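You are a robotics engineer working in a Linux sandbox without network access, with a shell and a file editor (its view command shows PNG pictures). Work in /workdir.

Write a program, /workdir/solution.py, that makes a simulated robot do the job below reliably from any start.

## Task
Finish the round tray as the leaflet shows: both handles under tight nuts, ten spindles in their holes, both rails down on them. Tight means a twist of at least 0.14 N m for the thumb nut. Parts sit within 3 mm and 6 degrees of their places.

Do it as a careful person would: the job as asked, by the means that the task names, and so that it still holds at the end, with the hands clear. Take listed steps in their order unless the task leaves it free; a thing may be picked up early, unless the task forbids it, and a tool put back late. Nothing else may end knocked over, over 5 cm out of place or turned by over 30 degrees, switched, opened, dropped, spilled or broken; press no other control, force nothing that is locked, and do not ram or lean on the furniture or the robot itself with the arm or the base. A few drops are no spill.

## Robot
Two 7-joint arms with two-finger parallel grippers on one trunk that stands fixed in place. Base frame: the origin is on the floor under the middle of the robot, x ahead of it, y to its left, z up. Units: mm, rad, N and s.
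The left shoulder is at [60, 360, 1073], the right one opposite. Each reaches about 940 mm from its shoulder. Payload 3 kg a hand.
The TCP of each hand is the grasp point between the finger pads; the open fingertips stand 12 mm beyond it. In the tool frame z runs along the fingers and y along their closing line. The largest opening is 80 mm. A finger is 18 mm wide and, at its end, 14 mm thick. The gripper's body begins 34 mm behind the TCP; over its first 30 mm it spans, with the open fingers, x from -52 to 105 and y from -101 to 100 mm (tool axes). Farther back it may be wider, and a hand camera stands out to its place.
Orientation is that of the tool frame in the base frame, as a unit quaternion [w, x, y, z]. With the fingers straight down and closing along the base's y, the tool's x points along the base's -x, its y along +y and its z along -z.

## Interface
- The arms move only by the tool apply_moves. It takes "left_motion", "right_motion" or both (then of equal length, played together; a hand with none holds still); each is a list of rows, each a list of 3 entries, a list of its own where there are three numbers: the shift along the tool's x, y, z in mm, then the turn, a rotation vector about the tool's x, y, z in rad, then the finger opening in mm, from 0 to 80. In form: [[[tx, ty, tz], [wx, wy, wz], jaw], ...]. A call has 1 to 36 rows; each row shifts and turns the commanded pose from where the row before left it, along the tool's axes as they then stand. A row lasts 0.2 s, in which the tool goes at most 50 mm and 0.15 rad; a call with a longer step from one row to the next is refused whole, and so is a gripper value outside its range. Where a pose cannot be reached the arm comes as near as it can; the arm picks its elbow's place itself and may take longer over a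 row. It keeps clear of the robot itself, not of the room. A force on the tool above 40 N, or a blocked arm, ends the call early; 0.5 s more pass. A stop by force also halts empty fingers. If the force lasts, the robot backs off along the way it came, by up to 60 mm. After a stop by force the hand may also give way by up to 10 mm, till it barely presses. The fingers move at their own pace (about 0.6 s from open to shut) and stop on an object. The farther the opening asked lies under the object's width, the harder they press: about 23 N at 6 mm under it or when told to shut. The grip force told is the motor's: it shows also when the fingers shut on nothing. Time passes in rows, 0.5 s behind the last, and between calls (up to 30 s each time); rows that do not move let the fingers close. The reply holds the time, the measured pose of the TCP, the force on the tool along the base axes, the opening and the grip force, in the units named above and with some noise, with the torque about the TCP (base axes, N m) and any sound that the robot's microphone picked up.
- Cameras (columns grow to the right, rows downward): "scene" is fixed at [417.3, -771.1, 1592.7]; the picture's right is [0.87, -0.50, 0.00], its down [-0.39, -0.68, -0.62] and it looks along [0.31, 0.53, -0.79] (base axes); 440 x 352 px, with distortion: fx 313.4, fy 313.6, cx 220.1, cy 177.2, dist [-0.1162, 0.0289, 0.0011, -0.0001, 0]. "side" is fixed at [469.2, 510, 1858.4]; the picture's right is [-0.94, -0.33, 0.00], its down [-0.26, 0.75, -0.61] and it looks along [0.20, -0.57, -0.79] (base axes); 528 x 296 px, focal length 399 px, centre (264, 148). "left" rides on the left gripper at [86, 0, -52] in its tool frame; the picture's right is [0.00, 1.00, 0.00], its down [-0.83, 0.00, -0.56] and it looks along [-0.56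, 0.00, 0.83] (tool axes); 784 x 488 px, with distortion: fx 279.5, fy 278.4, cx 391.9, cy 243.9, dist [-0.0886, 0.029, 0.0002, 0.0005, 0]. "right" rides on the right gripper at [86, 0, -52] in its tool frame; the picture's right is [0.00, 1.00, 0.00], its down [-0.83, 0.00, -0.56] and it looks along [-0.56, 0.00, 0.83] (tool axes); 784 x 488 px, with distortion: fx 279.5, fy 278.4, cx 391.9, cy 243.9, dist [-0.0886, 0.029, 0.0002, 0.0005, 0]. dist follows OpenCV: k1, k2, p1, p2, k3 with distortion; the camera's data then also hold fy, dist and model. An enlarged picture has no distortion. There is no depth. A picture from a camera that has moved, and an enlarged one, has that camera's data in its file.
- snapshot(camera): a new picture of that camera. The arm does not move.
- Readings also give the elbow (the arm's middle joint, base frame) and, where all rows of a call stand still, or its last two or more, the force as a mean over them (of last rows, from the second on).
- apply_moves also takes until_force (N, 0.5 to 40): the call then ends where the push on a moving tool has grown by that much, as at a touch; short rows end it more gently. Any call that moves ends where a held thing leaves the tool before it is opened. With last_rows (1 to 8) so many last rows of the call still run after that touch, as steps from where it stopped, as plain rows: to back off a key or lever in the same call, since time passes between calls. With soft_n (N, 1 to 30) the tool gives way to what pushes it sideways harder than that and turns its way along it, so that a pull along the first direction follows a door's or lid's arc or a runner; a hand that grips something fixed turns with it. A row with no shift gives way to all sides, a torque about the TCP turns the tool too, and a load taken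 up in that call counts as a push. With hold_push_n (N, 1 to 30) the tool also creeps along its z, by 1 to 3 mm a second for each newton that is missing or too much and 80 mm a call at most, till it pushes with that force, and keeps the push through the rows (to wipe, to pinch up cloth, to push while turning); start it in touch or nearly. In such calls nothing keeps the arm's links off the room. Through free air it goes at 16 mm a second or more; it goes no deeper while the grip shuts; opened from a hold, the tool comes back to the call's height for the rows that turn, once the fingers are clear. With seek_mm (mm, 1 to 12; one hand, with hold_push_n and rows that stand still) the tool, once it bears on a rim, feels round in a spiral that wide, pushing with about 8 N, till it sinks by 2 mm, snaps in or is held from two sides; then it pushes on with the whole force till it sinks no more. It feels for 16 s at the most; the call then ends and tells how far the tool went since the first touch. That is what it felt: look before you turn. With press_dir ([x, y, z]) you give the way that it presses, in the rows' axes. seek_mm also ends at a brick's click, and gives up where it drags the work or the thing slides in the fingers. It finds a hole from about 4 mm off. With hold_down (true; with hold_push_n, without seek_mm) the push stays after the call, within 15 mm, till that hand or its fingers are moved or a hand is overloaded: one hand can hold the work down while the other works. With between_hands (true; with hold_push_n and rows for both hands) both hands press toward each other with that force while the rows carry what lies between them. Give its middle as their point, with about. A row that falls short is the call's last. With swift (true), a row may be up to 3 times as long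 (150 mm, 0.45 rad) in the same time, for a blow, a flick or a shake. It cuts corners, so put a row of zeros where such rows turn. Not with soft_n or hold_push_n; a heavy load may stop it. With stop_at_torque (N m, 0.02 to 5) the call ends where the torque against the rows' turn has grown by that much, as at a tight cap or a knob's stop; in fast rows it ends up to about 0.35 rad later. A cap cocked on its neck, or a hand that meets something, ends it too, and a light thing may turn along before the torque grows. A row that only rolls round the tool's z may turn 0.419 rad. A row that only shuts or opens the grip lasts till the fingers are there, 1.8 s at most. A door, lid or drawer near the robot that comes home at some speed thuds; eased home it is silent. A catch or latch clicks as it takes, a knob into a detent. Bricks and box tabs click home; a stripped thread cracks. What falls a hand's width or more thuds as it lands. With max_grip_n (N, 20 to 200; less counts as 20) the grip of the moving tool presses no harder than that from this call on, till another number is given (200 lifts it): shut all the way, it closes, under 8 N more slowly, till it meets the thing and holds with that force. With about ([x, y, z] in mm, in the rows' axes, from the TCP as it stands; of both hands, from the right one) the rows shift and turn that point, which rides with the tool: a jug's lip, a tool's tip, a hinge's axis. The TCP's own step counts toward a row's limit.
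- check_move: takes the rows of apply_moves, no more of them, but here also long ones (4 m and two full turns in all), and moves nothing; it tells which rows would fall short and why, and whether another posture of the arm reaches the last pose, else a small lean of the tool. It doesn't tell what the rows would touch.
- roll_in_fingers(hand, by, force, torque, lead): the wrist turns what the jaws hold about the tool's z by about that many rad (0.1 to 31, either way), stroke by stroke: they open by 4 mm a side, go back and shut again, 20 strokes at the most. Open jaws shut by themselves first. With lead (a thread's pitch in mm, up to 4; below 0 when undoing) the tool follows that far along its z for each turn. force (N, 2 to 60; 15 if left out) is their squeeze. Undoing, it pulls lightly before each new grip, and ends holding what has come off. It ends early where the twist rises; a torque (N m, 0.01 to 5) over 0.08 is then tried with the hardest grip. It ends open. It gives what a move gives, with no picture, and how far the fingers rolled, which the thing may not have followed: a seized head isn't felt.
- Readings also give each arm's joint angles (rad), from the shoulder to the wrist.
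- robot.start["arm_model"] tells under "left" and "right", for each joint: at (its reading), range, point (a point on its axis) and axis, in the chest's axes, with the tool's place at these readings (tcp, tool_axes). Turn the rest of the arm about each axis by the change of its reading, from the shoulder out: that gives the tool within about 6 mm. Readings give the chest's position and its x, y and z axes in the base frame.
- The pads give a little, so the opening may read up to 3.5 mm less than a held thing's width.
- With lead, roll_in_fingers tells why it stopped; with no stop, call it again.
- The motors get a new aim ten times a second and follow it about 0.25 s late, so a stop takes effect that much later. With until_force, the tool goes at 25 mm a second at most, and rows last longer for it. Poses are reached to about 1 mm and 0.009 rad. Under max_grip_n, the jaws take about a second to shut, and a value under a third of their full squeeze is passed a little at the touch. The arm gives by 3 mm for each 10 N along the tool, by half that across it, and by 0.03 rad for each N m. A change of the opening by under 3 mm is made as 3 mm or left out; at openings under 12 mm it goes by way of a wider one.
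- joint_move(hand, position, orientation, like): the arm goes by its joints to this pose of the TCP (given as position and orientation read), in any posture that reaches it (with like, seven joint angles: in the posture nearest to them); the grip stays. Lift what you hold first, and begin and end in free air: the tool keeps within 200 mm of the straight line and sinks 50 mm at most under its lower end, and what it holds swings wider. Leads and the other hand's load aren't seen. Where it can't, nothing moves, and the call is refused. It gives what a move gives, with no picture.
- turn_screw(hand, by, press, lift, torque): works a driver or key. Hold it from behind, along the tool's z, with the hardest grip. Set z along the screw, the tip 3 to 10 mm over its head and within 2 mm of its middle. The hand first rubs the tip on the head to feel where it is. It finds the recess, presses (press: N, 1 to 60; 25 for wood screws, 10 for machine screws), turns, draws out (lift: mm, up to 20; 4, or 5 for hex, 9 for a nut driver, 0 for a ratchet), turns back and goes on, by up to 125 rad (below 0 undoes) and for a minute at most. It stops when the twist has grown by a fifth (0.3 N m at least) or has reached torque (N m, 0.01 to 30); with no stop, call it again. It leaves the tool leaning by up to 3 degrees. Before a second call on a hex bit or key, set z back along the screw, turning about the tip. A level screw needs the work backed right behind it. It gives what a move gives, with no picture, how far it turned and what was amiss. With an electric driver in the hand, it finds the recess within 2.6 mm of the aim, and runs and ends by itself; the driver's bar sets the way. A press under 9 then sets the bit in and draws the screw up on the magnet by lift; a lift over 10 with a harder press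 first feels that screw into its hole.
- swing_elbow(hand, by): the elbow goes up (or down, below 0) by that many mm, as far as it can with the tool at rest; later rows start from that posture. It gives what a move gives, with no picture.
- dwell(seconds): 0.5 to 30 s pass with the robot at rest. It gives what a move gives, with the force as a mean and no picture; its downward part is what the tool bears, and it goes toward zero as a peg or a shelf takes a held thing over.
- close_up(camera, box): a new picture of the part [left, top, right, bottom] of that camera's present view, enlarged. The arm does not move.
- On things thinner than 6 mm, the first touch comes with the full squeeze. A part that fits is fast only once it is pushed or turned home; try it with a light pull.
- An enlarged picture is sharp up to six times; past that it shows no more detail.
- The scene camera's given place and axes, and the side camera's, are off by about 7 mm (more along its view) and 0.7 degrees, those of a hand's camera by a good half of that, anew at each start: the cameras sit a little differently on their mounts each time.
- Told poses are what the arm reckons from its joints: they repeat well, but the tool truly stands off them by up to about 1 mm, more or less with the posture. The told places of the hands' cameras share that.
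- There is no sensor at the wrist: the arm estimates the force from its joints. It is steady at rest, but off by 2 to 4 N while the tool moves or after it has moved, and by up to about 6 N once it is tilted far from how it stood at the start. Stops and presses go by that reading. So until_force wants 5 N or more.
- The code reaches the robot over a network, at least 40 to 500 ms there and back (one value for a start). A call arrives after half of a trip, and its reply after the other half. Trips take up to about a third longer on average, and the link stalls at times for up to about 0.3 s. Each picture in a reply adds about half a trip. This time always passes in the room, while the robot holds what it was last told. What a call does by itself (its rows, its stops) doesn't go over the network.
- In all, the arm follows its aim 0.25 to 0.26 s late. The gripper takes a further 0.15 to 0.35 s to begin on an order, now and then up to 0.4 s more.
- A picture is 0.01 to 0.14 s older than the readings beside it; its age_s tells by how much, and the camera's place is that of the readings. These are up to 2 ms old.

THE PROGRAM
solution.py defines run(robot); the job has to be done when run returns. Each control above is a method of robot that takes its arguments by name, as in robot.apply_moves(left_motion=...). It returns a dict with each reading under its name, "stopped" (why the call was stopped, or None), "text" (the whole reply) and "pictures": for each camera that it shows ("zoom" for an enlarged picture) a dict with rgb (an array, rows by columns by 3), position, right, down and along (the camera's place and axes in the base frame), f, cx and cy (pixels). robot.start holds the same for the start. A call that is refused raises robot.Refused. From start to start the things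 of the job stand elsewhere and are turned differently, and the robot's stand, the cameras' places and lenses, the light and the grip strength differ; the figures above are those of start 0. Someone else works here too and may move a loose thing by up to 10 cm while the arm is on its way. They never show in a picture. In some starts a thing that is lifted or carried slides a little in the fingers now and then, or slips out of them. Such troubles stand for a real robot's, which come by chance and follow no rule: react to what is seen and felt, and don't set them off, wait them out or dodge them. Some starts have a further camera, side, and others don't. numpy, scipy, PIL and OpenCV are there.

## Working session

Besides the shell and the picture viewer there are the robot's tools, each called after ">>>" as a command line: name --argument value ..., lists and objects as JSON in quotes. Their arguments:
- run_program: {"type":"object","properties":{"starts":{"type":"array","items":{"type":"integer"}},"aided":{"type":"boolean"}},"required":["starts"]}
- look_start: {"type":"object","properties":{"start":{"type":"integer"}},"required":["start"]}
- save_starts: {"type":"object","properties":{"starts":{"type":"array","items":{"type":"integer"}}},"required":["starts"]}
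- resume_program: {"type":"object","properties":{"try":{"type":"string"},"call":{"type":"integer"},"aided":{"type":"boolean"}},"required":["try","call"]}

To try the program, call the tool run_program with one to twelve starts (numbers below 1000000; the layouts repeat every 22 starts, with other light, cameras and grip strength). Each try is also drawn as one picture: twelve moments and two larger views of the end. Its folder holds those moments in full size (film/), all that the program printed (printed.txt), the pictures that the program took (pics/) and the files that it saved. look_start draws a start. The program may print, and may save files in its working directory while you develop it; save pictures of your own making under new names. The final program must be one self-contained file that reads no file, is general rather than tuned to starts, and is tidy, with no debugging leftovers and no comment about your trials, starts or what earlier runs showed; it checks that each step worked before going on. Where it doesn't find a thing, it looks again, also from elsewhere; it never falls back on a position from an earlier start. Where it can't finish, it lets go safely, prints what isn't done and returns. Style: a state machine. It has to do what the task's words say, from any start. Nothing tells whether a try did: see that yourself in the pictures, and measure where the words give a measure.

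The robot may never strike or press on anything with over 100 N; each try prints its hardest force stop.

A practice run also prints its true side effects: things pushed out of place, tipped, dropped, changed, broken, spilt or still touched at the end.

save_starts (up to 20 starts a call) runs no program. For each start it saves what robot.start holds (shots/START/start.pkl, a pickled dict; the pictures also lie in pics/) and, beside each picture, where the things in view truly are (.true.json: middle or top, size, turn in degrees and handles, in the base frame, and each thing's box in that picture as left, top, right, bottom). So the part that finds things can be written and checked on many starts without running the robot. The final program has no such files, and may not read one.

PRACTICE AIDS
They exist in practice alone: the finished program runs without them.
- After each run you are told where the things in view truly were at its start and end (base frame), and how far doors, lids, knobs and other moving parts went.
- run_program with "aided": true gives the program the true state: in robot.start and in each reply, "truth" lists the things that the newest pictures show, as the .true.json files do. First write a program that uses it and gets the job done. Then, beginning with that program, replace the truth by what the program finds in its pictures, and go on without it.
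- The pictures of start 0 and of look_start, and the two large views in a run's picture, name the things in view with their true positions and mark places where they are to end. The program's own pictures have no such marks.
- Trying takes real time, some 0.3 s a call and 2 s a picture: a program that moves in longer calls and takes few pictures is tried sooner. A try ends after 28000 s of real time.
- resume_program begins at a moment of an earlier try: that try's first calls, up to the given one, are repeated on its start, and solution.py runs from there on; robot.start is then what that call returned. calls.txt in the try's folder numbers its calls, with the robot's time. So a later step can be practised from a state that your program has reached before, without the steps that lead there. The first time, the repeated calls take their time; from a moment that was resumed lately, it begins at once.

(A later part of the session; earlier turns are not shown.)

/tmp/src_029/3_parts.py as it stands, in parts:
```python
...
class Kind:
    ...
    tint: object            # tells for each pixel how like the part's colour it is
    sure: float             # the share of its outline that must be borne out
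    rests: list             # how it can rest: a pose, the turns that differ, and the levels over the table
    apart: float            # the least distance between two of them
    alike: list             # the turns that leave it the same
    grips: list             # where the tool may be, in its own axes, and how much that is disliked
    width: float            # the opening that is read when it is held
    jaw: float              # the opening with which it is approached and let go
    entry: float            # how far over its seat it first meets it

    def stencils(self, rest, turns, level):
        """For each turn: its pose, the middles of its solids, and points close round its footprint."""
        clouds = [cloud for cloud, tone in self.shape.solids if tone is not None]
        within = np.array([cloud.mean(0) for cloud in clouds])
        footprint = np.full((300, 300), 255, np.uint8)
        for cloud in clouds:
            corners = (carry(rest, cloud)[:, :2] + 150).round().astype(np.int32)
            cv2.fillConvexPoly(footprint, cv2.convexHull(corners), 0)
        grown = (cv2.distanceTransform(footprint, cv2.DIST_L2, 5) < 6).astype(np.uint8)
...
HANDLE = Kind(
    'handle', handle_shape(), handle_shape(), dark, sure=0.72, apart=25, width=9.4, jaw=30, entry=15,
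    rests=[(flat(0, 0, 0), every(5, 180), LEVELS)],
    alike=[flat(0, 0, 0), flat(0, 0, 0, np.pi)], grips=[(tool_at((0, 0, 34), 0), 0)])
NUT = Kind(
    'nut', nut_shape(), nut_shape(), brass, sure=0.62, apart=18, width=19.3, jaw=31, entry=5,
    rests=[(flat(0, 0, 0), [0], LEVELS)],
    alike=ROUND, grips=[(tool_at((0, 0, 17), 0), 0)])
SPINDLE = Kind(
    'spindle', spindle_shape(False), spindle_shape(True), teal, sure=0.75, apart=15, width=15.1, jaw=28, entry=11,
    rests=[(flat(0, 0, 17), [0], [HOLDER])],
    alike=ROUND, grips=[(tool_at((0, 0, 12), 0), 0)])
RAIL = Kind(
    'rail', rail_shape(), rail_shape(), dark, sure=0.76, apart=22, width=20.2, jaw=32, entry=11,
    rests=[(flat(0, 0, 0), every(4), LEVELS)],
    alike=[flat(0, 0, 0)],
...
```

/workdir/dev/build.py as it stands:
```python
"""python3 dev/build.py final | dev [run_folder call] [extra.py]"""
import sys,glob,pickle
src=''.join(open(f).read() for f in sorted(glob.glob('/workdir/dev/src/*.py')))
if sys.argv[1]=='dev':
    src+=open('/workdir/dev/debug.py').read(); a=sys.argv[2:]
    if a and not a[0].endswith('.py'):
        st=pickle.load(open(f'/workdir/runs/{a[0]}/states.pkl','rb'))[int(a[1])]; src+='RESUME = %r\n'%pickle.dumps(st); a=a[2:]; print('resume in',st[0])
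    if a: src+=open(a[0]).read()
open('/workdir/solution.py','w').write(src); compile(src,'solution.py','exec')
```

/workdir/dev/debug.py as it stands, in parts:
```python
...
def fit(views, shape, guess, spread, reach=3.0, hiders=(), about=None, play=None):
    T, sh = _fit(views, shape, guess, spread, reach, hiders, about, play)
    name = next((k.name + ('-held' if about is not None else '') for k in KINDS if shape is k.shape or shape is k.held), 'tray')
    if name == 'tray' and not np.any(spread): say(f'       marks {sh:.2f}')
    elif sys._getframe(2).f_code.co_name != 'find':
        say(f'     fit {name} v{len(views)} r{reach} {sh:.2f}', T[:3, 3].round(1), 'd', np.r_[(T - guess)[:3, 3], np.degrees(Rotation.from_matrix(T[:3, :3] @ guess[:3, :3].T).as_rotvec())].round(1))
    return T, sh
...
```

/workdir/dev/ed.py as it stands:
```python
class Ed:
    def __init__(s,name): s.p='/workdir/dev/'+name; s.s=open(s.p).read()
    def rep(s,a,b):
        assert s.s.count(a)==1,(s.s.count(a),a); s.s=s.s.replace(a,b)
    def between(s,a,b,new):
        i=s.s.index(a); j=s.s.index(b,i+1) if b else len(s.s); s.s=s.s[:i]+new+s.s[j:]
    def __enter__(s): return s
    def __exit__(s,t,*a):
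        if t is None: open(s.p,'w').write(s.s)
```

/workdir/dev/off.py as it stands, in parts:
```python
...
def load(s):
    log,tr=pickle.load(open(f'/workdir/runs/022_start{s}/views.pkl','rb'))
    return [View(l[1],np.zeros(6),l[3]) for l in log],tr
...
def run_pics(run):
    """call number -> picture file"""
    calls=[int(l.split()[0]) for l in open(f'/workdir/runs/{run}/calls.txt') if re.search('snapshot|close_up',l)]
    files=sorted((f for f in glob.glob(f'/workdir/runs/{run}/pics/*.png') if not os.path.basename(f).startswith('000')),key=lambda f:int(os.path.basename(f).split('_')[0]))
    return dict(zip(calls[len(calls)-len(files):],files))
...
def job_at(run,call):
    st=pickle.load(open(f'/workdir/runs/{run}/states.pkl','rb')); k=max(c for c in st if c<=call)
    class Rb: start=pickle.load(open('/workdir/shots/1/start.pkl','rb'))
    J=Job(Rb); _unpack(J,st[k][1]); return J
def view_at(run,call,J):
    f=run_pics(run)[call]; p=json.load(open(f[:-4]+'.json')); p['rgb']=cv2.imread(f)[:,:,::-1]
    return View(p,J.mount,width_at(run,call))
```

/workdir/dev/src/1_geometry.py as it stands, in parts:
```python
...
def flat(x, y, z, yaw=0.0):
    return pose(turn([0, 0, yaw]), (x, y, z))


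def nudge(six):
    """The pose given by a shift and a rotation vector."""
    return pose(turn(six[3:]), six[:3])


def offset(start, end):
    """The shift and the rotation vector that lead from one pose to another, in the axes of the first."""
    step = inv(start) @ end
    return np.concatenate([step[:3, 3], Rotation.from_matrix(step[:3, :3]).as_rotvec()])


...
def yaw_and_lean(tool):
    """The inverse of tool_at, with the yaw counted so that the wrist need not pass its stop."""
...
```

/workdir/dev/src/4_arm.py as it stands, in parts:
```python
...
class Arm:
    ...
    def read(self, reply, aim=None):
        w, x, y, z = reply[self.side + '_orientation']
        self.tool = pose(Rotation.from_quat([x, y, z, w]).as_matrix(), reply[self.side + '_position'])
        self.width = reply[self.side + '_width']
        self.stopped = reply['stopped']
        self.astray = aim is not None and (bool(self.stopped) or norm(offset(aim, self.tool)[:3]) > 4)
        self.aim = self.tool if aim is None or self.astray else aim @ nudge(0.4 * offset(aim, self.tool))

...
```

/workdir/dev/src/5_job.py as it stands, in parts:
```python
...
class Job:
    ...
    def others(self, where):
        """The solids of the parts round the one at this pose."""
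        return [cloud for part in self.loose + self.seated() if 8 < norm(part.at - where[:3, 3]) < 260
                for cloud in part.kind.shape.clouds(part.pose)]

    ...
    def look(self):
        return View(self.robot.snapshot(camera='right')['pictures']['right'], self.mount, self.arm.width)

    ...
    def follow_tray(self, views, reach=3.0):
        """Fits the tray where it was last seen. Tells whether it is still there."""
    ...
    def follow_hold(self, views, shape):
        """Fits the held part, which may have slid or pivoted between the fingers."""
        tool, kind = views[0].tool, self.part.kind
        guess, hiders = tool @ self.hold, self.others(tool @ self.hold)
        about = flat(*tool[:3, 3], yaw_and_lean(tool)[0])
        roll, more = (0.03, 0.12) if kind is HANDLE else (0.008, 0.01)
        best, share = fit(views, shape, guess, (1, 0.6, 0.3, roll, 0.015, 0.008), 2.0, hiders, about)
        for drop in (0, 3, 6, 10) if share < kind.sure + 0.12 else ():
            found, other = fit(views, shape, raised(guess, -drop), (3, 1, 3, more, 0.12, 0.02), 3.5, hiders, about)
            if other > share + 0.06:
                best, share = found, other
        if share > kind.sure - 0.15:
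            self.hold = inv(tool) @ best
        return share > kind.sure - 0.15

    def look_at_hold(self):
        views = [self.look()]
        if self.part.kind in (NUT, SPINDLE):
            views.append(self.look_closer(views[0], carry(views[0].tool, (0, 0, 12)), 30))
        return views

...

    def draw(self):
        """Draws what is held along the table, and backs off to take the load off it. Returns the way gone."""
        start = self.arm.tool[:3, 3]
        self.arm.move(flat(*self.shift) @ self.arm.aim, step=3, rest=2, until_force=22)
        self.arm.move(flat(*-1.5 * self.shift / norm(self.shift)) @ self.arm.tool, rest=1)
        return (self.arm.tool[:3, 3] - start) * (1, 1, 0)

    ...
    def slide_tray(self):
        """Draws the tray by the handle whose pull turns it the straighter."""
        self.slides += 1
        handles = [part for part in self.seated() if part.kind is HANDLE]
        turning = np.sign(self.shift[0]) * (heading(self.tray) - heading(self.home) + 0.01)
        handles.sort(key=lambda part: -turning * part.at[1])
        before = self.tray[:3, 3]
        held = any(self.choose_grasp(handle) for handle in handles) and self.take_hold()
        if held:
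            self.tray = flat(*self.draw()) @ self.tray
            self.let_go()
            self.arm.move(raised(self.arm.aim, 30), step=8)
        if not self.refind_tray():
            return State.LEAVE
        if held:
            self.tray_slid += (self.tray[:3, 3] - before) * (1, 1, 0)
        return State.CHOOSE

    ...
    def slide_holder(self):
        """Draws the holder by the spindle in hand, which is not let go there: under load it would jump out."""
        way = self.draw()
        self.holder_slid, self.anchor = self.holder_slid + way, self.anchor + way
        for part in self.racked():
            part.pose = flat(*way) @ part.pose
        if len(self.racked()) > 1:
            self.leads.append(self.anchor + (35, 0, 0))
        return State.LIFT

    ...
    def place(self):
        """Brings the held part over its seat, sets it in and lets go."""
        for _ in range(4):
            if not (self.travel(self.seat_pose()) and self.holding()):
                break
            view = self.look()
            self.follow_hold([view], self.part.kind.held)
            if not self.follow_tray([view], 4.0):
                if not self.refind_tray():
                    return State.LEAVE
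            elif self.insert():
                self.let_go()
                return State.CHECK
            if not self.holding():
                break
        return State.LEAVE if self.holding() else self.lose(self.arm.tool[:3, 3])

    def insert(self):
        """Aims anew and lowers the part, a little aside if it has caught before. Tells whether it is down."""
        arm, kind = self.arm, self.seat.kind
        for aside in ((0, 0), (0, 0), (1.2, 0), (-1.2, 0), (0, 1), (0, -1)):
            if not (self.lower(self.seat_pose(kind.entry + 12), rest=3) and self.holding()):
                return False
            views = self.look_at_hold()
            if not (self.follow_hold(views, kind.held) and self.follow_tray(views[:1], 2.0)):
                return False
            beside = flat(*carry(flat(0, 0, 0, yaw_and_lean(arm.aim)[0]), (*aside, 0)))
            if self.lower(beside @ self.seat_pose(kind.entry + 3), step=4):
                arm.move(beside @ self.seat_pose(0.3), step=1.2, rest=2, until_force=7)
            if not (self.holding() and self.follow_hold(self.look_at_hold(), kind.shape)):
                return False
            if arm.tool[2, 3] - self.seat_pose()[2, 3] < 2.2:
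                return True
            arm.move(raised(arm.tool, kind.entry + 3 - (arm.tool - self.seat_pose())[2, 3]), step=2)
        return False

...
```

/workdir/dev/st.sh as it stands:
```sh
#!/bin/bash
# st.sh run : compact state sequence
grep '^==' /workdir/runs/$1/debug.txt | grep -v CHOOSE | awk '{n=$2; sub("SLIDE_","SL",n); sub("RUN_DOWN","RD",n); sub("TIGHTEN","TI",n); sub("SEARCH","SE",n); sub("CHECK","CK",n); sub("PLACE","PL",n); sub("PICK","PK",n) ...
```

```bash
cd /workdir; cat > /tmp/t7.py <<'E'
exec(open('/workdir/dev/off.py').read())
for run in ['029_start3','029_start0','033_start0','033_start5']:
    st=pickle.load(open(f'runs/{run}/states.pkl','rb')); P=run_pics(run); ks=sorted(st)
    for k,k2 in zip(ks,ks[1:]):
        if st[k][0]!='PLACE': continue
        J=job_at(run,k)
        if J.part.kind is not SPINDLE: continue
        cs=[c for c in P if k<c<k2]; out=[]
        for grp in ([cs[0]],cs[1:3]):
            views=[view_at(run,c,J) for c in grp]; tool=views[0].tool; about=flat(*tool[:3,3],yaw_and_lean(tool)[0]); g=tool@J.hold
            res=[]
            for p in (0,.15,-.15):
                gg=about@nudge([0,0,0,0,p,0])@inv(about)@g
                T,s=fit(views,SPINDLE.held,gg,(1,.6,.3,.008,.1,.008),2.5,J.others(g),about)
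                d=offset(about,T@inv(g)@about); res.append((s,d))
            s,d=max(res,key=lambda r:r[0]); out.append(f"{res[0][0]:.2f} {s:.2f} x{d[0]:.1f} z{d[2]:.1f} p{np.degrees(d[4]):.1f}")
        print(run[2:3]+run[-1],k,' | '.join(out))
E
python3 /tmp/t7.py
```

```text
93 512 1.00 1.00 x0.3 z0.0 p-0.4 | 0.90 0.90 x0.3 z0.1 p-0.7
93 537 0.96 0.96 x-0.0 z-0.0 p-0.1 | 0.98 0.98 x-0.2 z0.1 p-0.2
93 564 0.98 0.98 x0.3 z0.0 p0.0 | 0.98 0.98 x0.0 z0.2 p-0.5
93 589 0.97 1.00 x-0.2 z-0.1 p-0.1 | 1.00 1.00 x-0.6 z0.0 p-0.8
93 616 0.98 0.98 x-0.4 z-0.1 p-0.4 | 1.00 1.00 x-0.7 z0.0 p-0.8
93 689 0.88 0.88 x0.0 z-0.0 p1.8 | 0.98 0.99 x-0.5 z0.0 p-0.6
93 713 0.98 1.00 x-0.1 z-0.1 p0.0 | 0.99 0.99 x-0.5 z0.1 p-0.5
93 737 0.97 0.97 x-0.1 z-0.0 p-0.9 | 0.99 0.99 x-0.3 z0.1 p-1.1
93 761 1.00 1.00 x-0.2 z-0.0 p-0.6 | 0.96 0.99 x-0.5 z0.0 p-0.9
93 806 0.91 0.91 x0.2 z-0.0 p-0.9 | 0.92 0.92 x0.6 z0.3 p0.7
90 536 0.97 0.97 x0.1 z0.0 p-0.0 | 0.95 0.95 x0.1 z0.2 p-0.2
90 560 0.96 0.96 x-0.4 z-0.0 p-1.2 | 0.95 0.96 x-0.5 z0.1 p-0.6
90 587 0.94 0.98 x0.3 z0.0 p0.1 | 0.97 0.97 x-0.3 z0.2 p-0.9
90 611 0.89 0.91 x0.3 z0.0 p-0.6 | 0.94 0.97 x0.4 z0.2 p-0.2
90 635 1.00 1.00 x-0.1 z-0.0 p-0.3 | 0.99 0.99 x-0.3 z0.1 p-0.3
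90 703 1.00 1.00 x-0.3 z-0.1 p-0.4 | 0.98 0.99 x-0.3 z0.0 p-0.3
90 729 0.96 1.00 x0.4 z0.1 p0.1 | 0.92 0.94 x0.2 z0.2 p-0.2
90 753 0.88 0.88 x-0.4 z-0.0 p-3.0 | 0.93 0.93 x-0.1 z0.1 p-1.9
90 813 0.96 0.96 x-0.5 z-0.0 p-1.1 | 0.60 0.60 x-0.4 z-0.0 p-1.2
30 46 0.80 0.80 x0.7 z0.1 p-6.5 | 0.99 0.99 x-0.1 z0.1 p-9.3
30 79 0.92 0.92 x0.1 z0.0 p-0.0 | 0.90 0.90 x0.2 z0.1 p0.2
30 105 0.83 0.85 x0.0 z-0.0 p3.7 | 0.90 0.91 x-0.6 z-0.0 p1.4
35 46 0.33 0.97 x-0.1 z-0.0 p-11.7 | 0.98 0.98 x-0.2 z0.0 p-11.7
35 79 0.67 0.67 x-0.1 z-0.0 p-0.2 | 0.91 0.91 x-0.5 z-0.0 p-1.0
35 105 0.63 0.83 x0.0 z-0.0 p7.7 | 0.87 0.88 x-0.1 z-0.0 p7.8
```

```bash
cd /workdir/dev; python3 - <<'E'
exec(open('/workdir/dev/ed.py').read())
with Ed('src/5_job.py') as e:
    e.between('''        roll, more = (0.03, 0.12)''','''        if share > kind.sure - 0.15:
            self.hold''','''        roll, pitch = kind.wobble
        starts = [(0, tilt, (1, 0.6, 0.3, roll, pitch, 0.008), 2.5) for tilt in (0, 0.13, -0.13, 0.26, -0.26)]
        starts += [(drop, 0, (3, 1, 3, 2 * roll, 0.12, 0.02), 3.5) for drop in (0, 3, 6, 10)]
        best, share = guess, 0.0
        for drop, tilt, spread, reach in starts:
            start = about @ nudge([0, 0, -drop, 0, tilt, 0]) @ inv(about) @ guess
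            found, other = fit(views, shape, start, spread, reach, hiders, about)
            if other > share + 0.05:
                best, share = found, other
            if share > kind.sure + 0.14:
                break
''')
    e.rep('''    def draw(self):''','''    def draw(self, slack):''')
    e.rep("-1.5 * self.shift / norm","-slack * self.shift / norm")
    e.rep("flat(*self.draw())","flat(*self.draw(1))")
    e.rep("way = self.draw()","way = self.draw(3.5)")
with Ed('src/3_parts.py') as e:
    e.rep('''first meets it
''','''first meets it
    wobble: tuple           # how far it is apt to lean in the fingers, along and about their closing line
''')
    e.rep("jaw=30, entry=15,\n    rests","jaw=30, entry=15,\n    wobble=(0.04, 0.03), rests")
    e.rep("jaw=31, entry=5,\n    rests","jaw=31, entry=5,\n    wobble=(0.005, 0.015), rests")
    e.rep("jaw=28, entry=11,\n    rests","jaw=28, entry=11,\n    wobble=(0.005, 0.06), rests")
    e.rep("jaw=32, entry=11,\n    rests","jaw=32, entry=11,\n    wobble=(0.007, 0.03), rests")
E
cat > /tmp/t7.py <<'E'
exec(open('/workdir/dev/off.py').read())
_f=fit; last=[]
def fit(*a,**k):
    r=_f(*a,**k); last.append(r[1]); return r
for run in ['029_start3','029_start2','033_start5']:
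    st=pickle.load(open(f'/workdir/runs/{run}/states.pkl','rb')); P=run_pics(run); ks=sorted(st)
    for k,k2 in zip(ks,ks[1:]):
        if st[k][0]!='PLACE': continue
        J=job_at(run,k)
        if J.part.kind is SPINDLE and run[2]=='9': continue
        cs=[c for c in P if k<c<k2]; out=[]
        for grp in ([cs[0]],cs[1:3] if J.part.kind in (NUT,SPINDLE) else cs[1:2]):
            views=[view_at(run,c,J) for c in grp]; tool=views[0].tool; about=flat(*tool[:3,3],yaw_and_lean(tool)[0]); g=tool@J.hold
            last.clear(); ok=J.follow_hold(views,J.part.kind.held); d=offset(about,tool@J.hold@inv(g)@about)
            out.append(f"{ok} n{len(last)} {max(last):.2f} {d[:3].round(1)} {np.degrees(d[3:]).round(1)}")
        print(run[2:3]+run[-1],k,J.part.kind.name,' | '.join(out))
E
python3 /tmp/t7.py; cd ..; python3 dev/build.py dev
```

```text
93 43 handle True n1 0.92 [ 0.1  0.  -0. ] [-0.4  0.4 -0. ] | True n1 0.93 [ 0.  -0.1  0. ] [ 0.1 -0.1 -0. ]
93 65 handle True n1 0.97 [ 0.3 -0.   0.2] [0.1 0.1 0.1] | True n1 0.98 [ 0. -0.  0.] [ 0.2 -0.1  0. ]
93 87 nut True n1 0.80 [-0.2  0.  -0. ] [-0. -0. -0.] | True n1 0.99 [-0.1  0.1  0.1] [-0.  -0.2 -0. ]
93 176 nut True n2 0.89 [0.2 0.1 0.1] [-0.   7.4  0. ] | True n1 0.82 [ 0.7 -0.   0.2] [-0.  -0.2  0. ]
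93 289 nut True n6 0.80 [-1.8  0.   0.6] [-0.   1.9  0. ] | True n1 1.00 [0.1 0.1 0.1] [ 0.  -0.2 -0. ]
93 386 nut True n3 0.78 [-0.5 -0.1 -0.1] [-0.  -7.4 -0. ] | True n1 0.91 [0.  0.1 0. ] [-0.   0.1  0. ]
93 640 rail True n1 0.92 [-0.6 -0.4 -0.1] [ 0.  -0.2 -0.2] | True n1 0.94 [-0.  -0.  -0.1] [ 0.1 -0.  -0.1]
93 847 rail True n1 0.90 [0.1 0.4 0.2] [-0.1 -0.2  0.2] | True n1 0.92 [0.  0.1 0.1] [-0.1  0.  -0. ]
92 43 handle True n1 0.94 [-0.4  0.5 -0.1] [ 0.2  0.4 -0. ] | True n1 0.91 [-0.   0.1  0. ] [-0.4  0.  -0. ]
92 65 handle True n1 0.92 [-0.3  0.6  0. ] [-0.3  0.2 -0.1] | True n1 0.96 [ 0.1 -0.  -0.1] [-0.   0.2 -0. ]
92 92 nut True n1 0.87 [-0.4  0.4  0. ] [ 0. -0.  0.] | True n1 0.92 [0.1 0.2 0.2] [-0.  -0.2  0. ]
92 199 nut True n1 0.78 [0.2 0.4 0.1] [ 0.  -0.1  0. ] | True n1 0.91 [-0.1  0.3  0.1] [-0.  -0.2  0. ]
92 314 nut True n1 0.76 [0.2 0.3 0.1] [ 0. -0.  0.] | True n1 0.92 [0.6 0.1 0.1] [ 0.  -0.1 -0. ]
92 408 nut True n1 0.92 [-1.2  0.1 -0.2] [0.  0.1 0. ] | True n1 0.99 [ 0.1  0.3 -0. ] [-0.  0. -0.]
35 46 spindle True n3 0.97 [ 0.1  0.2 -0. ] [  0.  -11.3  -0. ] | True n1 0.98 [-0.4  0.2  0. ] [ 0.  -0.6  0. ]
35 79 spindle True n9 0.85 [-0.4  0.1 -0.4] [-0. -1.  0.] | True n9 0.91 [0.1 0.1 0. ] [-0.   0.2  0. ]
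35 105 spindle True n9 0.81 [-0.   0.3 -0. ] [ 0.   7.6 -0. ] | True n9 0.88 [-0.1  0.2 -0. ] [ 0.   0.1 -0. ]
```

```bash
cd /workdir/dev; python3 - <<'E'
exec(open('/workdir/dev/ed.py').read())
with Ed('src/5_job.py') as e:
    e.rep('''            view = self.look()
            self.follow_hold([view], self.part.kind.held)
            if not self.follow_tray([view], 4.0):''','''            views = self.look_at_hold()
            self.follow_hold(views, self.part.kind.held)
            if not self.follow_tray(views[:1], 4.0):''')
E
cd ..; python3 dev/build.py dev
```

```text
(no output)
```

>>> run_program --starts '[29,30,31,32,33,34,35,36]'

```text
start 29: the program ran to its end; ended at 1730 s after 851 calls; force stops 0; side effects: none; picture: runs/034_start29/film.png
truly, at the start (base frame, mm): rose tray board middle [762.0, -270.0, 747.0], turned -92.0 degrees; spindle middle [867.0, 103.0, 758.0], turned -91.0 degrees; spindle middle [866.0, 38.0, 758.0], turned -91.0 degrees; spindle middle [865.0, -27.0, 758.0], turned -91.0 degrees; spindle middle [812.0, 103.0, 758.0], turned -91.0 degrees; spindle middle [811.0, 38.0, 758.0], turned -91.0 degrees; spindle middle [810.0, -27.0, 758.0], turned -91.0 degrees; spindle middle [757.0, 104.0, 758.0], turned -91.0 degrees; spindle middle [756.0, 39.0, 758.0], turned -91.0 degrees; spindle middle [755.0, -26.0, 758.0], turned -91.0 degrees; spindle middle [702.0, 105.0, 758.0], turned -91.0 degrees; curved rail middle [757.0, -505.0, 736.0], turned 4.0 degrees; bow handle middle [765.0, -612.0, 748.0], turned -86.0 degrees; curved rail middle [761.0, -557.0, 736.0], turned 4.0 degrees; bow handle middle [768.0, -657.0, 748.0], turned -86.0 degrees; thumb nut middle [649.0, 115.0, 739.0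], turned -1.0 degrees
truly, at the end (base frame, mm): rose tray board middle [746.0, -283.0, 747.0], turned -94.0 degrees; spindle middle [876.0, -342.0, 777.0], turned -36.0 degrees; spindle middle [889.0, -293.0, 777.0], turned -21.0 degrees; spindle middle [862.0, -199.0, 777.0], turned -110.0 degrees; spindle middle [884.0, -244.0, 777.0], turned 159.0 degrees; spindle middle [630.0, -366.0, 777.0], turned -33.0 degrees; spindle middle [616.0, -224.0, 777.0], turned -108.0 degrees; spindle middle [644.0, -183.0, 777.0], turned -77.0 degrees; spindle middle [848.0, -382.0, 777.0], turned -36.0 degrees; spindle middle [609.0, -322.0, 777.0], turned -118.0 degrees; spindle middle [603.0, -272.0, 777.0], turned -142.0 degrees; curved rail middle [870.0, -292.0, 801.0], turned -94.0 degrees; bow handle middle [756.0, -161.0, 779.0], turned 85.0 degrees; curved rail middle [622.0, -273.0, 801.0], turned 86.0 degrees; bow handle middle [737.0, -404.0, 779.0], turned -94.0 degrees; thumb nut middle [795.0, -409.0, 773.0], turned -46.0 degrees
The tray is finished.

start 30: the program ran to its end; ended at 847 s after 381 calls; force stops 0; side effects: none; picture: runs/034_start30/film.png
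truly, at the start (base frame, mm): rose tray board middle [768.0, -271.0, 747.0], turned -92.0 degrees; spindle middle [866.0, 98.0, 758.0], turned -87.0 degrees; spindle middle [869.0, 34.0, 758.0], turned -87.0 degrees; spindle middle [872.0, -31.0, 758.0], turned -87.0 degrees; spindle middle [811.0, 96.0, 758.0], turned -87.0 degrees; spindle middle [814.0, 31.0, 758.0], turned -87.0 degrees; spindle middle [817.0, -34.0, 758.0], turned -87.0 degrees; spindle middle [756.0, 93.0, 758.0], turned -87.0 degrees; spindle middle [759.0, 28.0, 758.0], turned -87.0 degrees; spindle middle [762.0, -37.0, 758.0], turned -87.0 degrees; spindle middle [701.0, 91.0, 758.0], turned -87.0 degrees; curved rail middle [779.0, -500.0, 736.0], turned -1.0 degrees; bow handle middle [777.0, -608.0, 748.0], turned -91.0 degrees; curved rail middle [778.0, -552.0, 736.0], turned -1.0 degrees; bow handle middle [777.0, -653.0, 748.0], turned -91.0 degrees; thumb nut middle [648.0, 98.0, 739.0], turned 3.0 degrees
truly, at the end (base frame, mm): rose tray board middle [683.0, -271.0, 747.0], turned -92.0 degrees; spindle middle [866.0, 98.0, 758.0], turned -87.0 degrees; spindle middle [869.0, 34.0, 758.0], turned -87.0 degrees; spindle middle [872.0, -31.0, 758.0], turned -87.0 degrees; spindle middle [811.0, 96.0, 758.0], turned -87.0 degrees; spindle middle [814.0, 31.0, 758.0], turned -87.0 degrees; spindle middle [817.0, -34.0, 758.0], turned -87.0 degrees; spindle middle [756.0, 93.0, 758.0], turned -87.0 degrees; spindle middle [759.0, 28.0, 758.0], turned -87.0 degrees; spindle middle [762.0, -37.0, 758.0], turned -87.0 degrees; spindle middle [701.0, 91.0, 758.0], turned -87.0 degrees; curved rail middle [779.0, -500.0, 736.0], turned -1.0 degrees; bow handle middle [687.0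, -149.0, 779.0], turned 88.0 degrees; curved rail middle [778.0, -552.0, 736.0], turned -1.0 degrees; bow handle middle [679.0, -392.0, 779.0], turned -92.0 degrees; thumb nut middle [648.0, 98.0, 739.0], turned 3.0 degrees
Not done: far left nut, far right nut, far spindle 1, far spindle 2, far spindle 3, far spindle 4, far spindle 5, far rail, near spindle 1, near spindle 2, near spindle 3, near spindle 4, near spindle 5, near rail.

start 31: the program ran to its end; ended at 1596 s after 848 calls; force stops 0; side effects: none; picture: runs/034_start31/film.png
truly, at the start (base frame, mm): rose tray board middle [747.0, -255.0, 747.0], turned -91.0 degrees; spindle middle [870.0, 100.0, 758.0], turned -90.0 degrees; spindle middle [870.0, 35.0, 758.0], turned -90.0 degrees; spindle middle [870.0, -30.0, 758.0], turned -90.0 degrees; spindle middle [815.0, 100.0, 758.0], turned -90.0 degrees; spindle middle [815.0, 35.0, 758.0], turned -90.0 degrees; spindle middle [815.0, -30.0, 758.0], turned -90.0 degrees; spindle middle [760.0, 100.0, 758.0], turned -90.0 degrees; spindle middle [760.0, 35.0, 758.0], turned -90.0 degrees; spindle middle [760.0, -30.0, 758.0], turned -90.0 degrees; spindle middle [705.0, 100.0, 758.0], turned -90.0 degrees; curved rail middle [760.0, -493.0, 736.0], turned 6.0 degrees; bow handle middle [772.0, -600.0, 748.0], turned -84.0 degrees; curved rail middle [766.0, -545.0, 736.0], turned 6.0 degrees; bow handle middle [776.0, -645.0, 748.0], turned -84.0 degrees; thumb nut middle [652.0, 110.0, 739.0], turned 0.0 degrees
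truly, at the end (base frame, mm): rose tray board middle [739.0, -257.0, 747.0], turned -93.0 degrees; spindle middle [870.0, -313.0, 777.0], turned -33.0 degrees; spindle middle [882.0, -264.0, 777.0], turned -19.0 degrees; spindle middle [853.0, -171.0, 777.0], turned -109.0 degrees; spindle middle [875.0, -215.0, 777.0], turned -49.0 degrees; spindle middle [622.0, -404.0, 728.0], turned -2.0 degrees; spindle middle [607.0, -202.0, 777.0], turned -107.0 degrees; spindle middle [634.0, -160.0, 777.0], turned -109.0 degrees; spindle middle [843.0, -354.0, 777.0], turned -33.0 degrees; spindle middle [602.0, -300.0, 777.0], turned -124.0 degrees; spindle middle [596.0, -250.0, 777.0], turned -109.0 degrees; curved rail middle [863.0, -263.0, 801.0], turned -93.0 degrees; bow handle middle [745.0, -136.0, 779.0], turned 87.0 degrees; curved rail middle [766.0, -545.0, 736.0], turned 6.0 degrees; bow handle middle [732.0, -378.0, 779.0], turned -93.0 degrees; thumb nut middle [791.0, -382.0, 773.0], turned -45.0 degrees
Not done: near spindle 5, near rail.

start 32: the program ran to its end; ended at 1647 s after 892 calls; force stops 0; side effects: none; picture: runs/034_start32/film.png
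truly, at the start (base frame, mm): rose tray board middle [768.0, -259.0, 747.0], turned -87.0 degrees; spindle middle [870.0, 100.0, 758.0], turned -90.0 degrees; spindle middle [870.0, 35.0, 758.0], turned -90.0 degrees; spindle middle [870.0, -30.0, 758.0], turned -90.0 degrees; spindle middle [815.0, 100.0, 758.0], turned -90.0 degrees; spindle middle [815.0, 35.0, 758.0], turned -90.0 degrees; spindle middle [815.0, -30.0, 758.0], turned -90.0 degrees; spindle middle [760.0, 100.0, 758.0], turned -90.0 degrees; spindle middle [760.0, 35.0, 758.0], turned -90.0 degrees; spindle middle [760.0, -30.0, 758.0], turned -90.0 degrees; spindle middle [705.0, 100.0, 758.0], turned -90.0 degrees; curved rail middle [756.0, -494.0, 736.0], turned -2.0 degrees; bow handle middle [752.0, -601.0, 748.0], turned -92.0 degrees; curved rail middle [754.0, -546.0, 736.0], turned -2.0 degrees; bow handle middle [750.0, -646.0, 748.0], turned -92.0 degrees; thumb nut middle [652.0, 110.0, 739.0], turned 0.0 degrees
truly, at the end (base frame, mm): rose tray board middle [752.0, -250.0, 747.0], turned -88.0 degrees; spindle middle [888.0, -294.0, 777.0], turned -29.0 degrees; spindle middle [895.0, -245.0, 777.0], turned 152.0 degrees; spindle middle [858.0, -154.0, 777.0], turned -102.0 degrees; spindle middle [884.0, -196.0, 777.0], turned -43.0 degrees; spindle middle [646.0, -346.0, 777.0], turned -29.0 degrees; spindle middle [616.0, -206.0, 777.0], turned -89.0 degrees; spindle middle [639.0, -162.0, 777.0], turned -103.0 degrees; spindle middle [865.0, -338.0, 777.0], turned -28.0 degrees; spindle middle [619.0, -304.0, 777.0], turned -118.0 degrees; spindle middle [609.0, -256.0, 777.0], turned -119.0 degrees; curved rail middle [876.0, -245.0, 801.0], turned -88.0 degrees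; bow handle middle [748.0, -129.0, 779.0], turned 92.0 degrees; curved rail middle [627.0, -254.0, 801.0], turned 92.0 degrees; bow handle middle [757.0, -371.0, 779.0], turned -88.0 degrees; thumb nut middle [815.0, -370.0, 773.0], turned -38.0 degrees
The tray is finished.

start 33: the program ran to its end; ended at 1872 s after 837 calls; force stops 0; side effects: none; picture: runs/034_start33/film.png
truly, at the start (base frame, mm): rose tray board middle [745.0, -261.0, 747.0], turned -93.0 degrees; spindle middle [870.0, 100.0, 758.0], turned -90.0 degrees; spindle middle [870.0, 35.0, 758.0], turned -90.0 degrees; spindle middle [870.0, -30.0, 758.0], turned -90.0 degrees; spindle middle [815.0, 100.0, 758.0], turned -90.0 degrees; spindle middle [815.0, 35.0, 758.0], turned -90.0 degrees; spindle middle [815.0, -30.0, 758.0], turned -90.0 degrees; spindle middle [760.0, 100.0, 758.0], turned -90.0 degrees; spindle middle [760.0, 35.0, 758.0], turned -90.0 degrees; spindle middle [760.0, -30.0, 758.0], turned -90.0 degrees; spindle middle [705.0, 100.0, 758.0], turned -90.0 degrees; curved rail middle [761.0, -493.0, 736.0], turned 1.0 degrees; bow handle middle [763.0, -601.0, 748.0], turned -89.0 degrees; curved rail middle [762.0, -545.0, 736.0], turned 1.0 degrees; bow handle middle [765.0, -646.0, 748.0], turned -89.0 degrees; thumb nut middle [652.0, 110.0, 739.0], turned 0.0 degrees
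truly, at the end (base frame, mm): rose tray board middle [678.0, -263.0, 747.0], turned -95.0 degrees; spindle middle [808.0, -323.0, 777.0], turned 129.0 degrees; spindle middle [820.0, -274.0, 777.0], turned -35.0 degrees; spindle middle [795.0, -180.0, 777.0], turned -110.0 degrees; spindle middle [816.0, -225.0, 777.0], turned 159.0 degrees; spindle middle [561.0, -345.0, 777.0], turned -35.0 degrees; spindle middle [548.0, -203.0, 777.0], turned -109.0 degrees; spindle middle [576.0, -162.0, 777.0], turned -110.0 degrees; spindle middle [779.0, -363.0, 777.0], turned -35.0 degrees; spindle middle [540.0, -300.0, 777.0], turned -110.0 degrees; spindle middle [535.0, -251.0, 777.0], turned -111.0 degrees; curved rail middle [802.0, -273.0, 801.0], turned -95.0 degrees; bow handle middle [689.0, -142.0, 779.0], turned 85.0 degrees; curved rail middle [554.0, -253.0, 801.0], turned 85.0 degrees; bow handle middle [668.0, -384.0, 779.0], turned -95.0 degrees; thumb nut middle [726.0, -389.0, 773.0], turned -62.0 degrees
The tray is finished.

start 34: the program ran to its end; ended at 450 s after 221 calls; force stops 0; side effects: none; picture: runs/034_start34/film.png
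truly, at the start (base frame, mm): rose tray board middle [762.0, -266.0, 747.0], turned -85.0 degrees; spindle middle [870.0, 100.0, 758.0], turned -90.0 degrees; spindle middle [870.0, 35.0, 758.0], turned -90.0 degrees; spindle middle [870.0, -30.0, 758.0], turned -90.0 degrees; spindle middle [815.0, 100.0, 758.0], turned -90.0 degrees; spindle middle [815.0, 35.0, 758.0], turned -90.0 degrees; spindle middle [815.0, -30.0, 758.0], turned -90.0 degrees; spindle middle [760.0, 100.0, 758.0], turned -90.0 degrees; spindle middle [760.0, 35.0, 758.0], turned -90.0 degrees; spindle middle [760.0, -30.0, 758.0], turned -90.0 degrees; spindle middle [705.0, 100.0, 758.0], turned -90.0 degrees; curved rail middle [741.0, -502.0, 736.0], turned 2.0 degrees; bow handle middle [744.0, -609.0, 748.0], turned -88.0 degrees; curved rail middle [743.0, -554.0, 736.0], turned 2.0 degrees; bow handle middle [745.0, -654.0, 748.0], turned -88.0 degrees; thumb nut middle [652.0, 110.0, 739.0], turned 0.0 degrees
truly, at the end (base frame, mm): rose tray board middle [769.0, -279.0, 747.0], turned -100.0 degrees; spindle middle [870.0, 100.0, 758.0], turned -90.0 degrees; spindle middle [870.0, 35.0, 758.0], turned -90.0 degrees; spindle middle [870.0, -30.0, 758.0], turned -90.0 degrees; spindle middle [815.0, 100.0, 758.0], turned -90.0 degrees; spindle middle [815.0, 35.0, 758.0], turned -90.0 degrees; spindle middle [815.0, -30.0, 758.0], turned -90.0 degrees; spindle middle [760.0, 100.0, 758.0], turned -90.0 degrees; spindle middle [760.0, 35.0, 758.0], turned -90.0 degrees; spindle middle [760.0, -30.0, 758.0], turned -90.0 degrees; spindle middle [705.0, 100.0, 758.0], turned -90.0 degrees; curved rail middle [741.0, -502.0, 736.0], turned 2.0 degrees; bow handle middle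 [791.0, -159.0, 779.0], turned 79.0 degrees; curved rail middle [743.0, -554.0, 736.0], turned 2.0 degrees; bow handle middle [749.0, -398.0, 779.0], turned -100.0 degrees; thumb nut middle [652.0, 110.0, 739.0], turned 0.0 degrees
Not done: near left nut, near right nut, far left nut, far right nut, far spindle 1, far spindle 2, far spindle 3, far spindle 4, far spindle 5, far rail, near spindle 1, near spindle 2, near spindle 3, near spindle 4, near spindle 5, near rail.

start 35: the program ran to its end; ended at 1960 s after 1050 calls; force stops 0; side effects: none; picture: runs/034_start35/film.png
truly, at the start (base frame, mm): rose tray board middle [770.0, -271.0, 747.0], turned -91.0 degrees; spindle middle [871.0, 90.0, 758.0], turned -95.0 degrees; spindle middle [866.0, 26.0, 758.0], turned -95.0 degrees; spindle middle [860.0, -39.0, 758.0], turned -95.0 degrees; spindle middle [816.0, 95.0, 758.0], turned -95.0 degrees; spindle middle [811.0, 31.0, 758.0], turned -95.0 degrees; spindle middle [805.0, -34.0, 758.0], turned -95.0 degrees; spindle middle [762.0, 100.0, 758.0], turned -95.0 degrees; spindle middle [756.0, 35.0, 758.0], turned -95.0 degrees; spindle middle [750.0, -29.0, 758.0], turned -95.0 degrees; spindle middle [707.0, 105.0, 758.0], turned -95.0 degrees; curved rail middle [777.0, -497.0, 736.0], turned 1.0 degrees; bow handle middle [779.0, -604.0, 748.0], turned -89.0 degrees; curved rail middle [778.0, -549.0, 736.0], turned 1.0 degrees; bow handle middle [780.0, -649.0, 748.0], turned -89.0 degrees; thumb nut middle [655.0, 120.0, 739.0], turned -5.0 degrees
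truly, at the end (base frame, mm): rose tray board middle [751.0, -265.0, 747.0], turned -96.0 degrees; spindle middle [879.0, -327.0, 777.0], turned 129.0 degrees; spindle middle [893.0, -280.0, 777.0], turned -52.0 degrees; spindle middle [869.0, -185.0, 777.0], turned -109.0 degrees; spindle middle [889.0, -230.0, 777.0], turned 130.0 degrees; spindle middle [613.0, -299.0, 777.0], turned -25.0 degrees; spindle middle [622.0, -202.0, 777.0], turned -138.0 degrees; spindle middle [651.0, -162.0, 777.0], turned -115.0 degrees; spindle middle [850.0, -367.0, 777.0], turned -50.0 degrees; spindle middle [714.0, -208.0, 768.0], turned -68.0 degrees; spindle middle [608.0, -250.0, 777.0], turned -111.0 degrees; curved rail middle [874.0, -278.0, 801.0], turned -96.0 degrees; bow handle middle [763.0, -144.0, 779.0], turned 84.0 degrees; curved rail middle [778.0, -549.0, 736.0], turned 1.0 degrees; bow handle middle [739.0, -385.0, 779.0], turned -96.0 degrees; thumb nut middle [796.0, -392.0, 773.0], turned -37.0 degrees
Not done: near spindle 5, near rail.

start 36: the program ran to its end; ended at 426 s after 189 calls; force stops 0; side effects: none; picture: runs/034_start36/film.png
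truly, at the start (base frame, mm): rose tray board middle [754.0, -260.0, 747.0], turned -87.0 degrees; spindle middle [872.0, 106.0, 758.0], turned -91.0 degrees; spindle middle [871.0, 41.0, 758.0], turned -91.0 degrees; spindle middle [869.0, -24.0, 758.0], turned -91.0 degrees; spindle middle [817.0, 107.0, 758.0], turned -91.0 degrees; spindle middle [816.0, 42.0, 758.0], turned -91.0 degrees; spindle middle [814.0, -23.0, 758.0], turned -91.0 degrees; spindle middle [762.0, 108.0, 758.0], turned -91.0 degrees; spindle middle [761.0, 43.0, 758.0], turned -91.0 degrees; spindle middle [760.0, -22.0, 758.0], turned -91.0 degrees; spindle middle [707.0, 109.0, 758.0], turned -91.0 degrees; curved rail middle [758.0, -501.0, 736.0], turned -3.0 degrees; bow handle middle [753.0, -609.0, 748.0], turned -93.0 degrees; curved rail middle [756.0, -553.0, 736.0], turned -3.0 degrees; bow handle middle [751.0, -653.0, 748.0], turned -93.0 degrees; thumb nut middle [654.0, 120.0, 739.0], turned -1.0 degrees
truly, at the end (base frame, mm): rose tray board middle [755.0, -261.0, 747.0], turned -92.0 degrees; spindle middle [872.0, 106.0, 758.0], turned -91.0 degrees; spindle middle [871.0, 41.0, 758.0], turned -91.0 degrees; spindle middle [869.0, -24.0, 758.0], turned -91.0 degrees; spindle middle [817.0, 107.0, 758.0], turned -91.0 degrees; spindle middle [816.0, 42.0, 758.0], turned -91.0 degrees; spindle middle [814.0, -23.0, 758.0], turned -91.0 degrees; spindle middle [762.0, 108.0, 758.0], turned -91.0 degrees; spindle middle [761.0, 43.0, 758.0], turned -91.0 degrees; spindle middle [760.0, -22.0, 758.0], turned -91.0 degrees; spindle middle [707.0, 109.0, 758.0], turned -91.0 degrees; curved rail middle [758.0, -501.0, 736.0], turned -3.0 degrees; bow handle middle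 [759.0, -140.0, 779.0], turned 88.0 degrees; curved rail middle [756.0, -553.0, 736.0], turned -3.0 degrees; bow handle middle [752.0, -384.0, 779.0], turned -92.0 degrees; thumb nut middle [654.0, 120.0, 739.0], turned -1.0 degrees
Not done: near left nut, near right nut, far left nut, far right nut, far spindle 1, far spindle 2, far spindle 3, far spindle 4, far spindle 5, far rail, near spindle 1, near spindle 2, near spindle 3, near spindle 4, near spindle 5, near rail.
```

```bash
cd /workdir; for d in runs/034_*; do echo $d; dev/st.sh $(basename $d); done
```

```text
runs/034_start29
PARK_LEFT0 FIND_TRAY1 CALIBRATE5 SE19 PK35 PL43 CK53 PK56 PL65 CK75 PK78 PL87 CK100 RD103 RD133 TI137 PK171 PL180 CK193 RD196 RD226 TI230 SLTRAY264 PK286 PL294 CK331 RD334 RD364 TI368 PK399 PL408 CK421 RD424 RD454 TI458 PK492 SLHOLDER500 PL504 CK517 SE520 PK529 PL537 CK550 PK553 PL562 CK575 PK578 PL587 CK600 PK603 PL612 CK625 PK628 PL637 CK647 SLTRAY650 PK672 PL680 CK693 PK696 PL705 CK718 PK721 PL730 CK743 PK746 PL755 CK776 PK779 SLHOLDER787 PL790 CK803 PK806 SE811 PK820 PL828 CK838 INSPECT841 LEAVE850 
runs/034_start30
PARK_LEFT0 FIND_TRAY1 CALIBRATE5 SE19 PK35 PL43 CK53 PK56 PL65 CK75 SE78 SE87 SE95 PK103 PL111 CK124 RD127 RD157 TI161 PK195 PL204 CK217 RD220 RD247 TI251 SLTRAY288 SE310 SE318 SE326 SE334 PK342 SE347 SE356 SE364 SE372 LEAVE380 
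runs/034_start31
PARK_LEFT0 FIND_TRAY1 CALIBRATE5 SE19 PK35 PL43 CK53 PK56 PL65 CK75 PK78 PL87 CK100 RD103 RD133 TI137 PK168 PL177 CK190 RD193 RD220 TI224 SLTRAY254 PK276 PL285 CK298 RD301 RD331 TI335 PK366 PL375 CK388 RD391 RD421 TI425 PK459 SLHOLDER467 PL471 CK484 SE487 PK496 PL504 CK517 PK520 PL529 CK542 PK545 PL554 CK567 PK570 PL579 CK592 PK595 PL604 CK614 SLTRAY617 PK639 PL647 CK660 PK663 PL672 CK685 PK688 PL697 CK710 PK713 PL722 CK735 PK738 SLHOLDER746 PL750 CK763 SE783 SE791 SE799 SE807 SE815 SE823 SE831 SE839 LEAVE847 
runs/034_start32
PARK_LEFT0 FIND_TRAY1 CALIBRATE5 SE19 PK35 PL43 CK53 PK56 PL65 CK75 PK78 PL87 CK100 RD103 RD133 TI137 PK168 PL177 CK242 RD245 RD272 TI276 SLTRAY308 PK330 PL339 CK376 RD379 RD409 TI413 PK444 PL453 CK482 RD485 RD515 TI519 PK553 SLHOLDER561 PL565 CK578 SE581 PK590 PL598 CK611 PK614 PL623 CK636 PK639 PL648 CK661 PK664 PL673 CK686 PK689 PL698 CK708 SLTRAY711 PK733 PL741 CK754 PK757 PL766 CK779 PK782 PL791 CK804 PK807 PL816 CK829 PK832 SLHOLDER840 PL844 CK857 PK860 PL869 CK879 INSPECT882 LEAVE891 
runs/034_start33
PARK_LEFT0 FIND_TRAY1 CALIBRATE5 SE19 PK35 PL43 CK53 PK56 PL65 CK75 PK78 PL87 CK100 RD103 RD130 TI134 PK174 PL183 CK196 RD199 RD229 TI233 SLTRAY262 PK284 PL292 CK305 RD308 RD338 TI342 PK373 PL382 CK395 RD398 RD428 TI432 PK463 SLHOLDER471 PL475 CK488 SE491 PK500 PL509 CK522 PK525 PL534 CK547 PK550 PL559 CK572 PK575 PL584 CK597 PK600 PL609 CK619 SLTRAY622 SLTRAY631 SLTRAY639 SLTRAY647 SLTRAY655 SLTRAY663 SLTRAY671 PK679 PL687 CK700 PK703 PL712 CK725 PK728 PL737 CK750 PK753 PL762 CK775 PK778 SLHOLDER786 PL789 CK802 PK805 PL814 CK824 INSPECT827 LEAVE836 
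runs/034_start34
PARK_LEFT0 FIND_TRAY1 CALIBRATE5 SE19 PK35 PL43 CK53 PK56 PL65 CK75 PK78 PL87 CK100 RD103 RD136 TI140 RD167 RD173 RD193 RD200 LEAVE220 
runs/034_start35
PARK_LEFT0 FIND_TRAY1 CALIBRATE5 SE19 PK35 PL43 CK53 PK56 PL65 CK75 PK78 PL87 CK228 RD231 RD261 TI265 PK299 PL308 CK337 RD340 RD367 TI371 SLTRAY400 PK422 PL431 CK444 RD447 RD477 TI481 PK512 PL521 CK550 RD553 RD583 TI587 PK621 SLHOLDER629 PL633 CK646 SE649 PK658 PL667 CK680 PK683 PL692 CK713 PK716 PL725 CK738 PK741 PL750 CK763 PK766 PL775 CK785 SLTRAY788 PK810 PL818 CK863 PK866 PL875 CK888 PK891 PL900 CK913 PK916 PL925 CK938 SE958 PK966 SLHOLDER973 PL976 CK989 SE992 SE1001 SE1009 SE1017 SE1025 SE1033 SE1041 LEAVE1049 
runs/034_start36
PARK_LEFT0 FIND_TRAY1 CALIBRATE5 SE19 PK35 PL43 CK53 PK56 PL65 CK75 PK78 PL87 CK116 RD119 RD152 RD159 RD166 RD173 RD180 LEAVE187 
```

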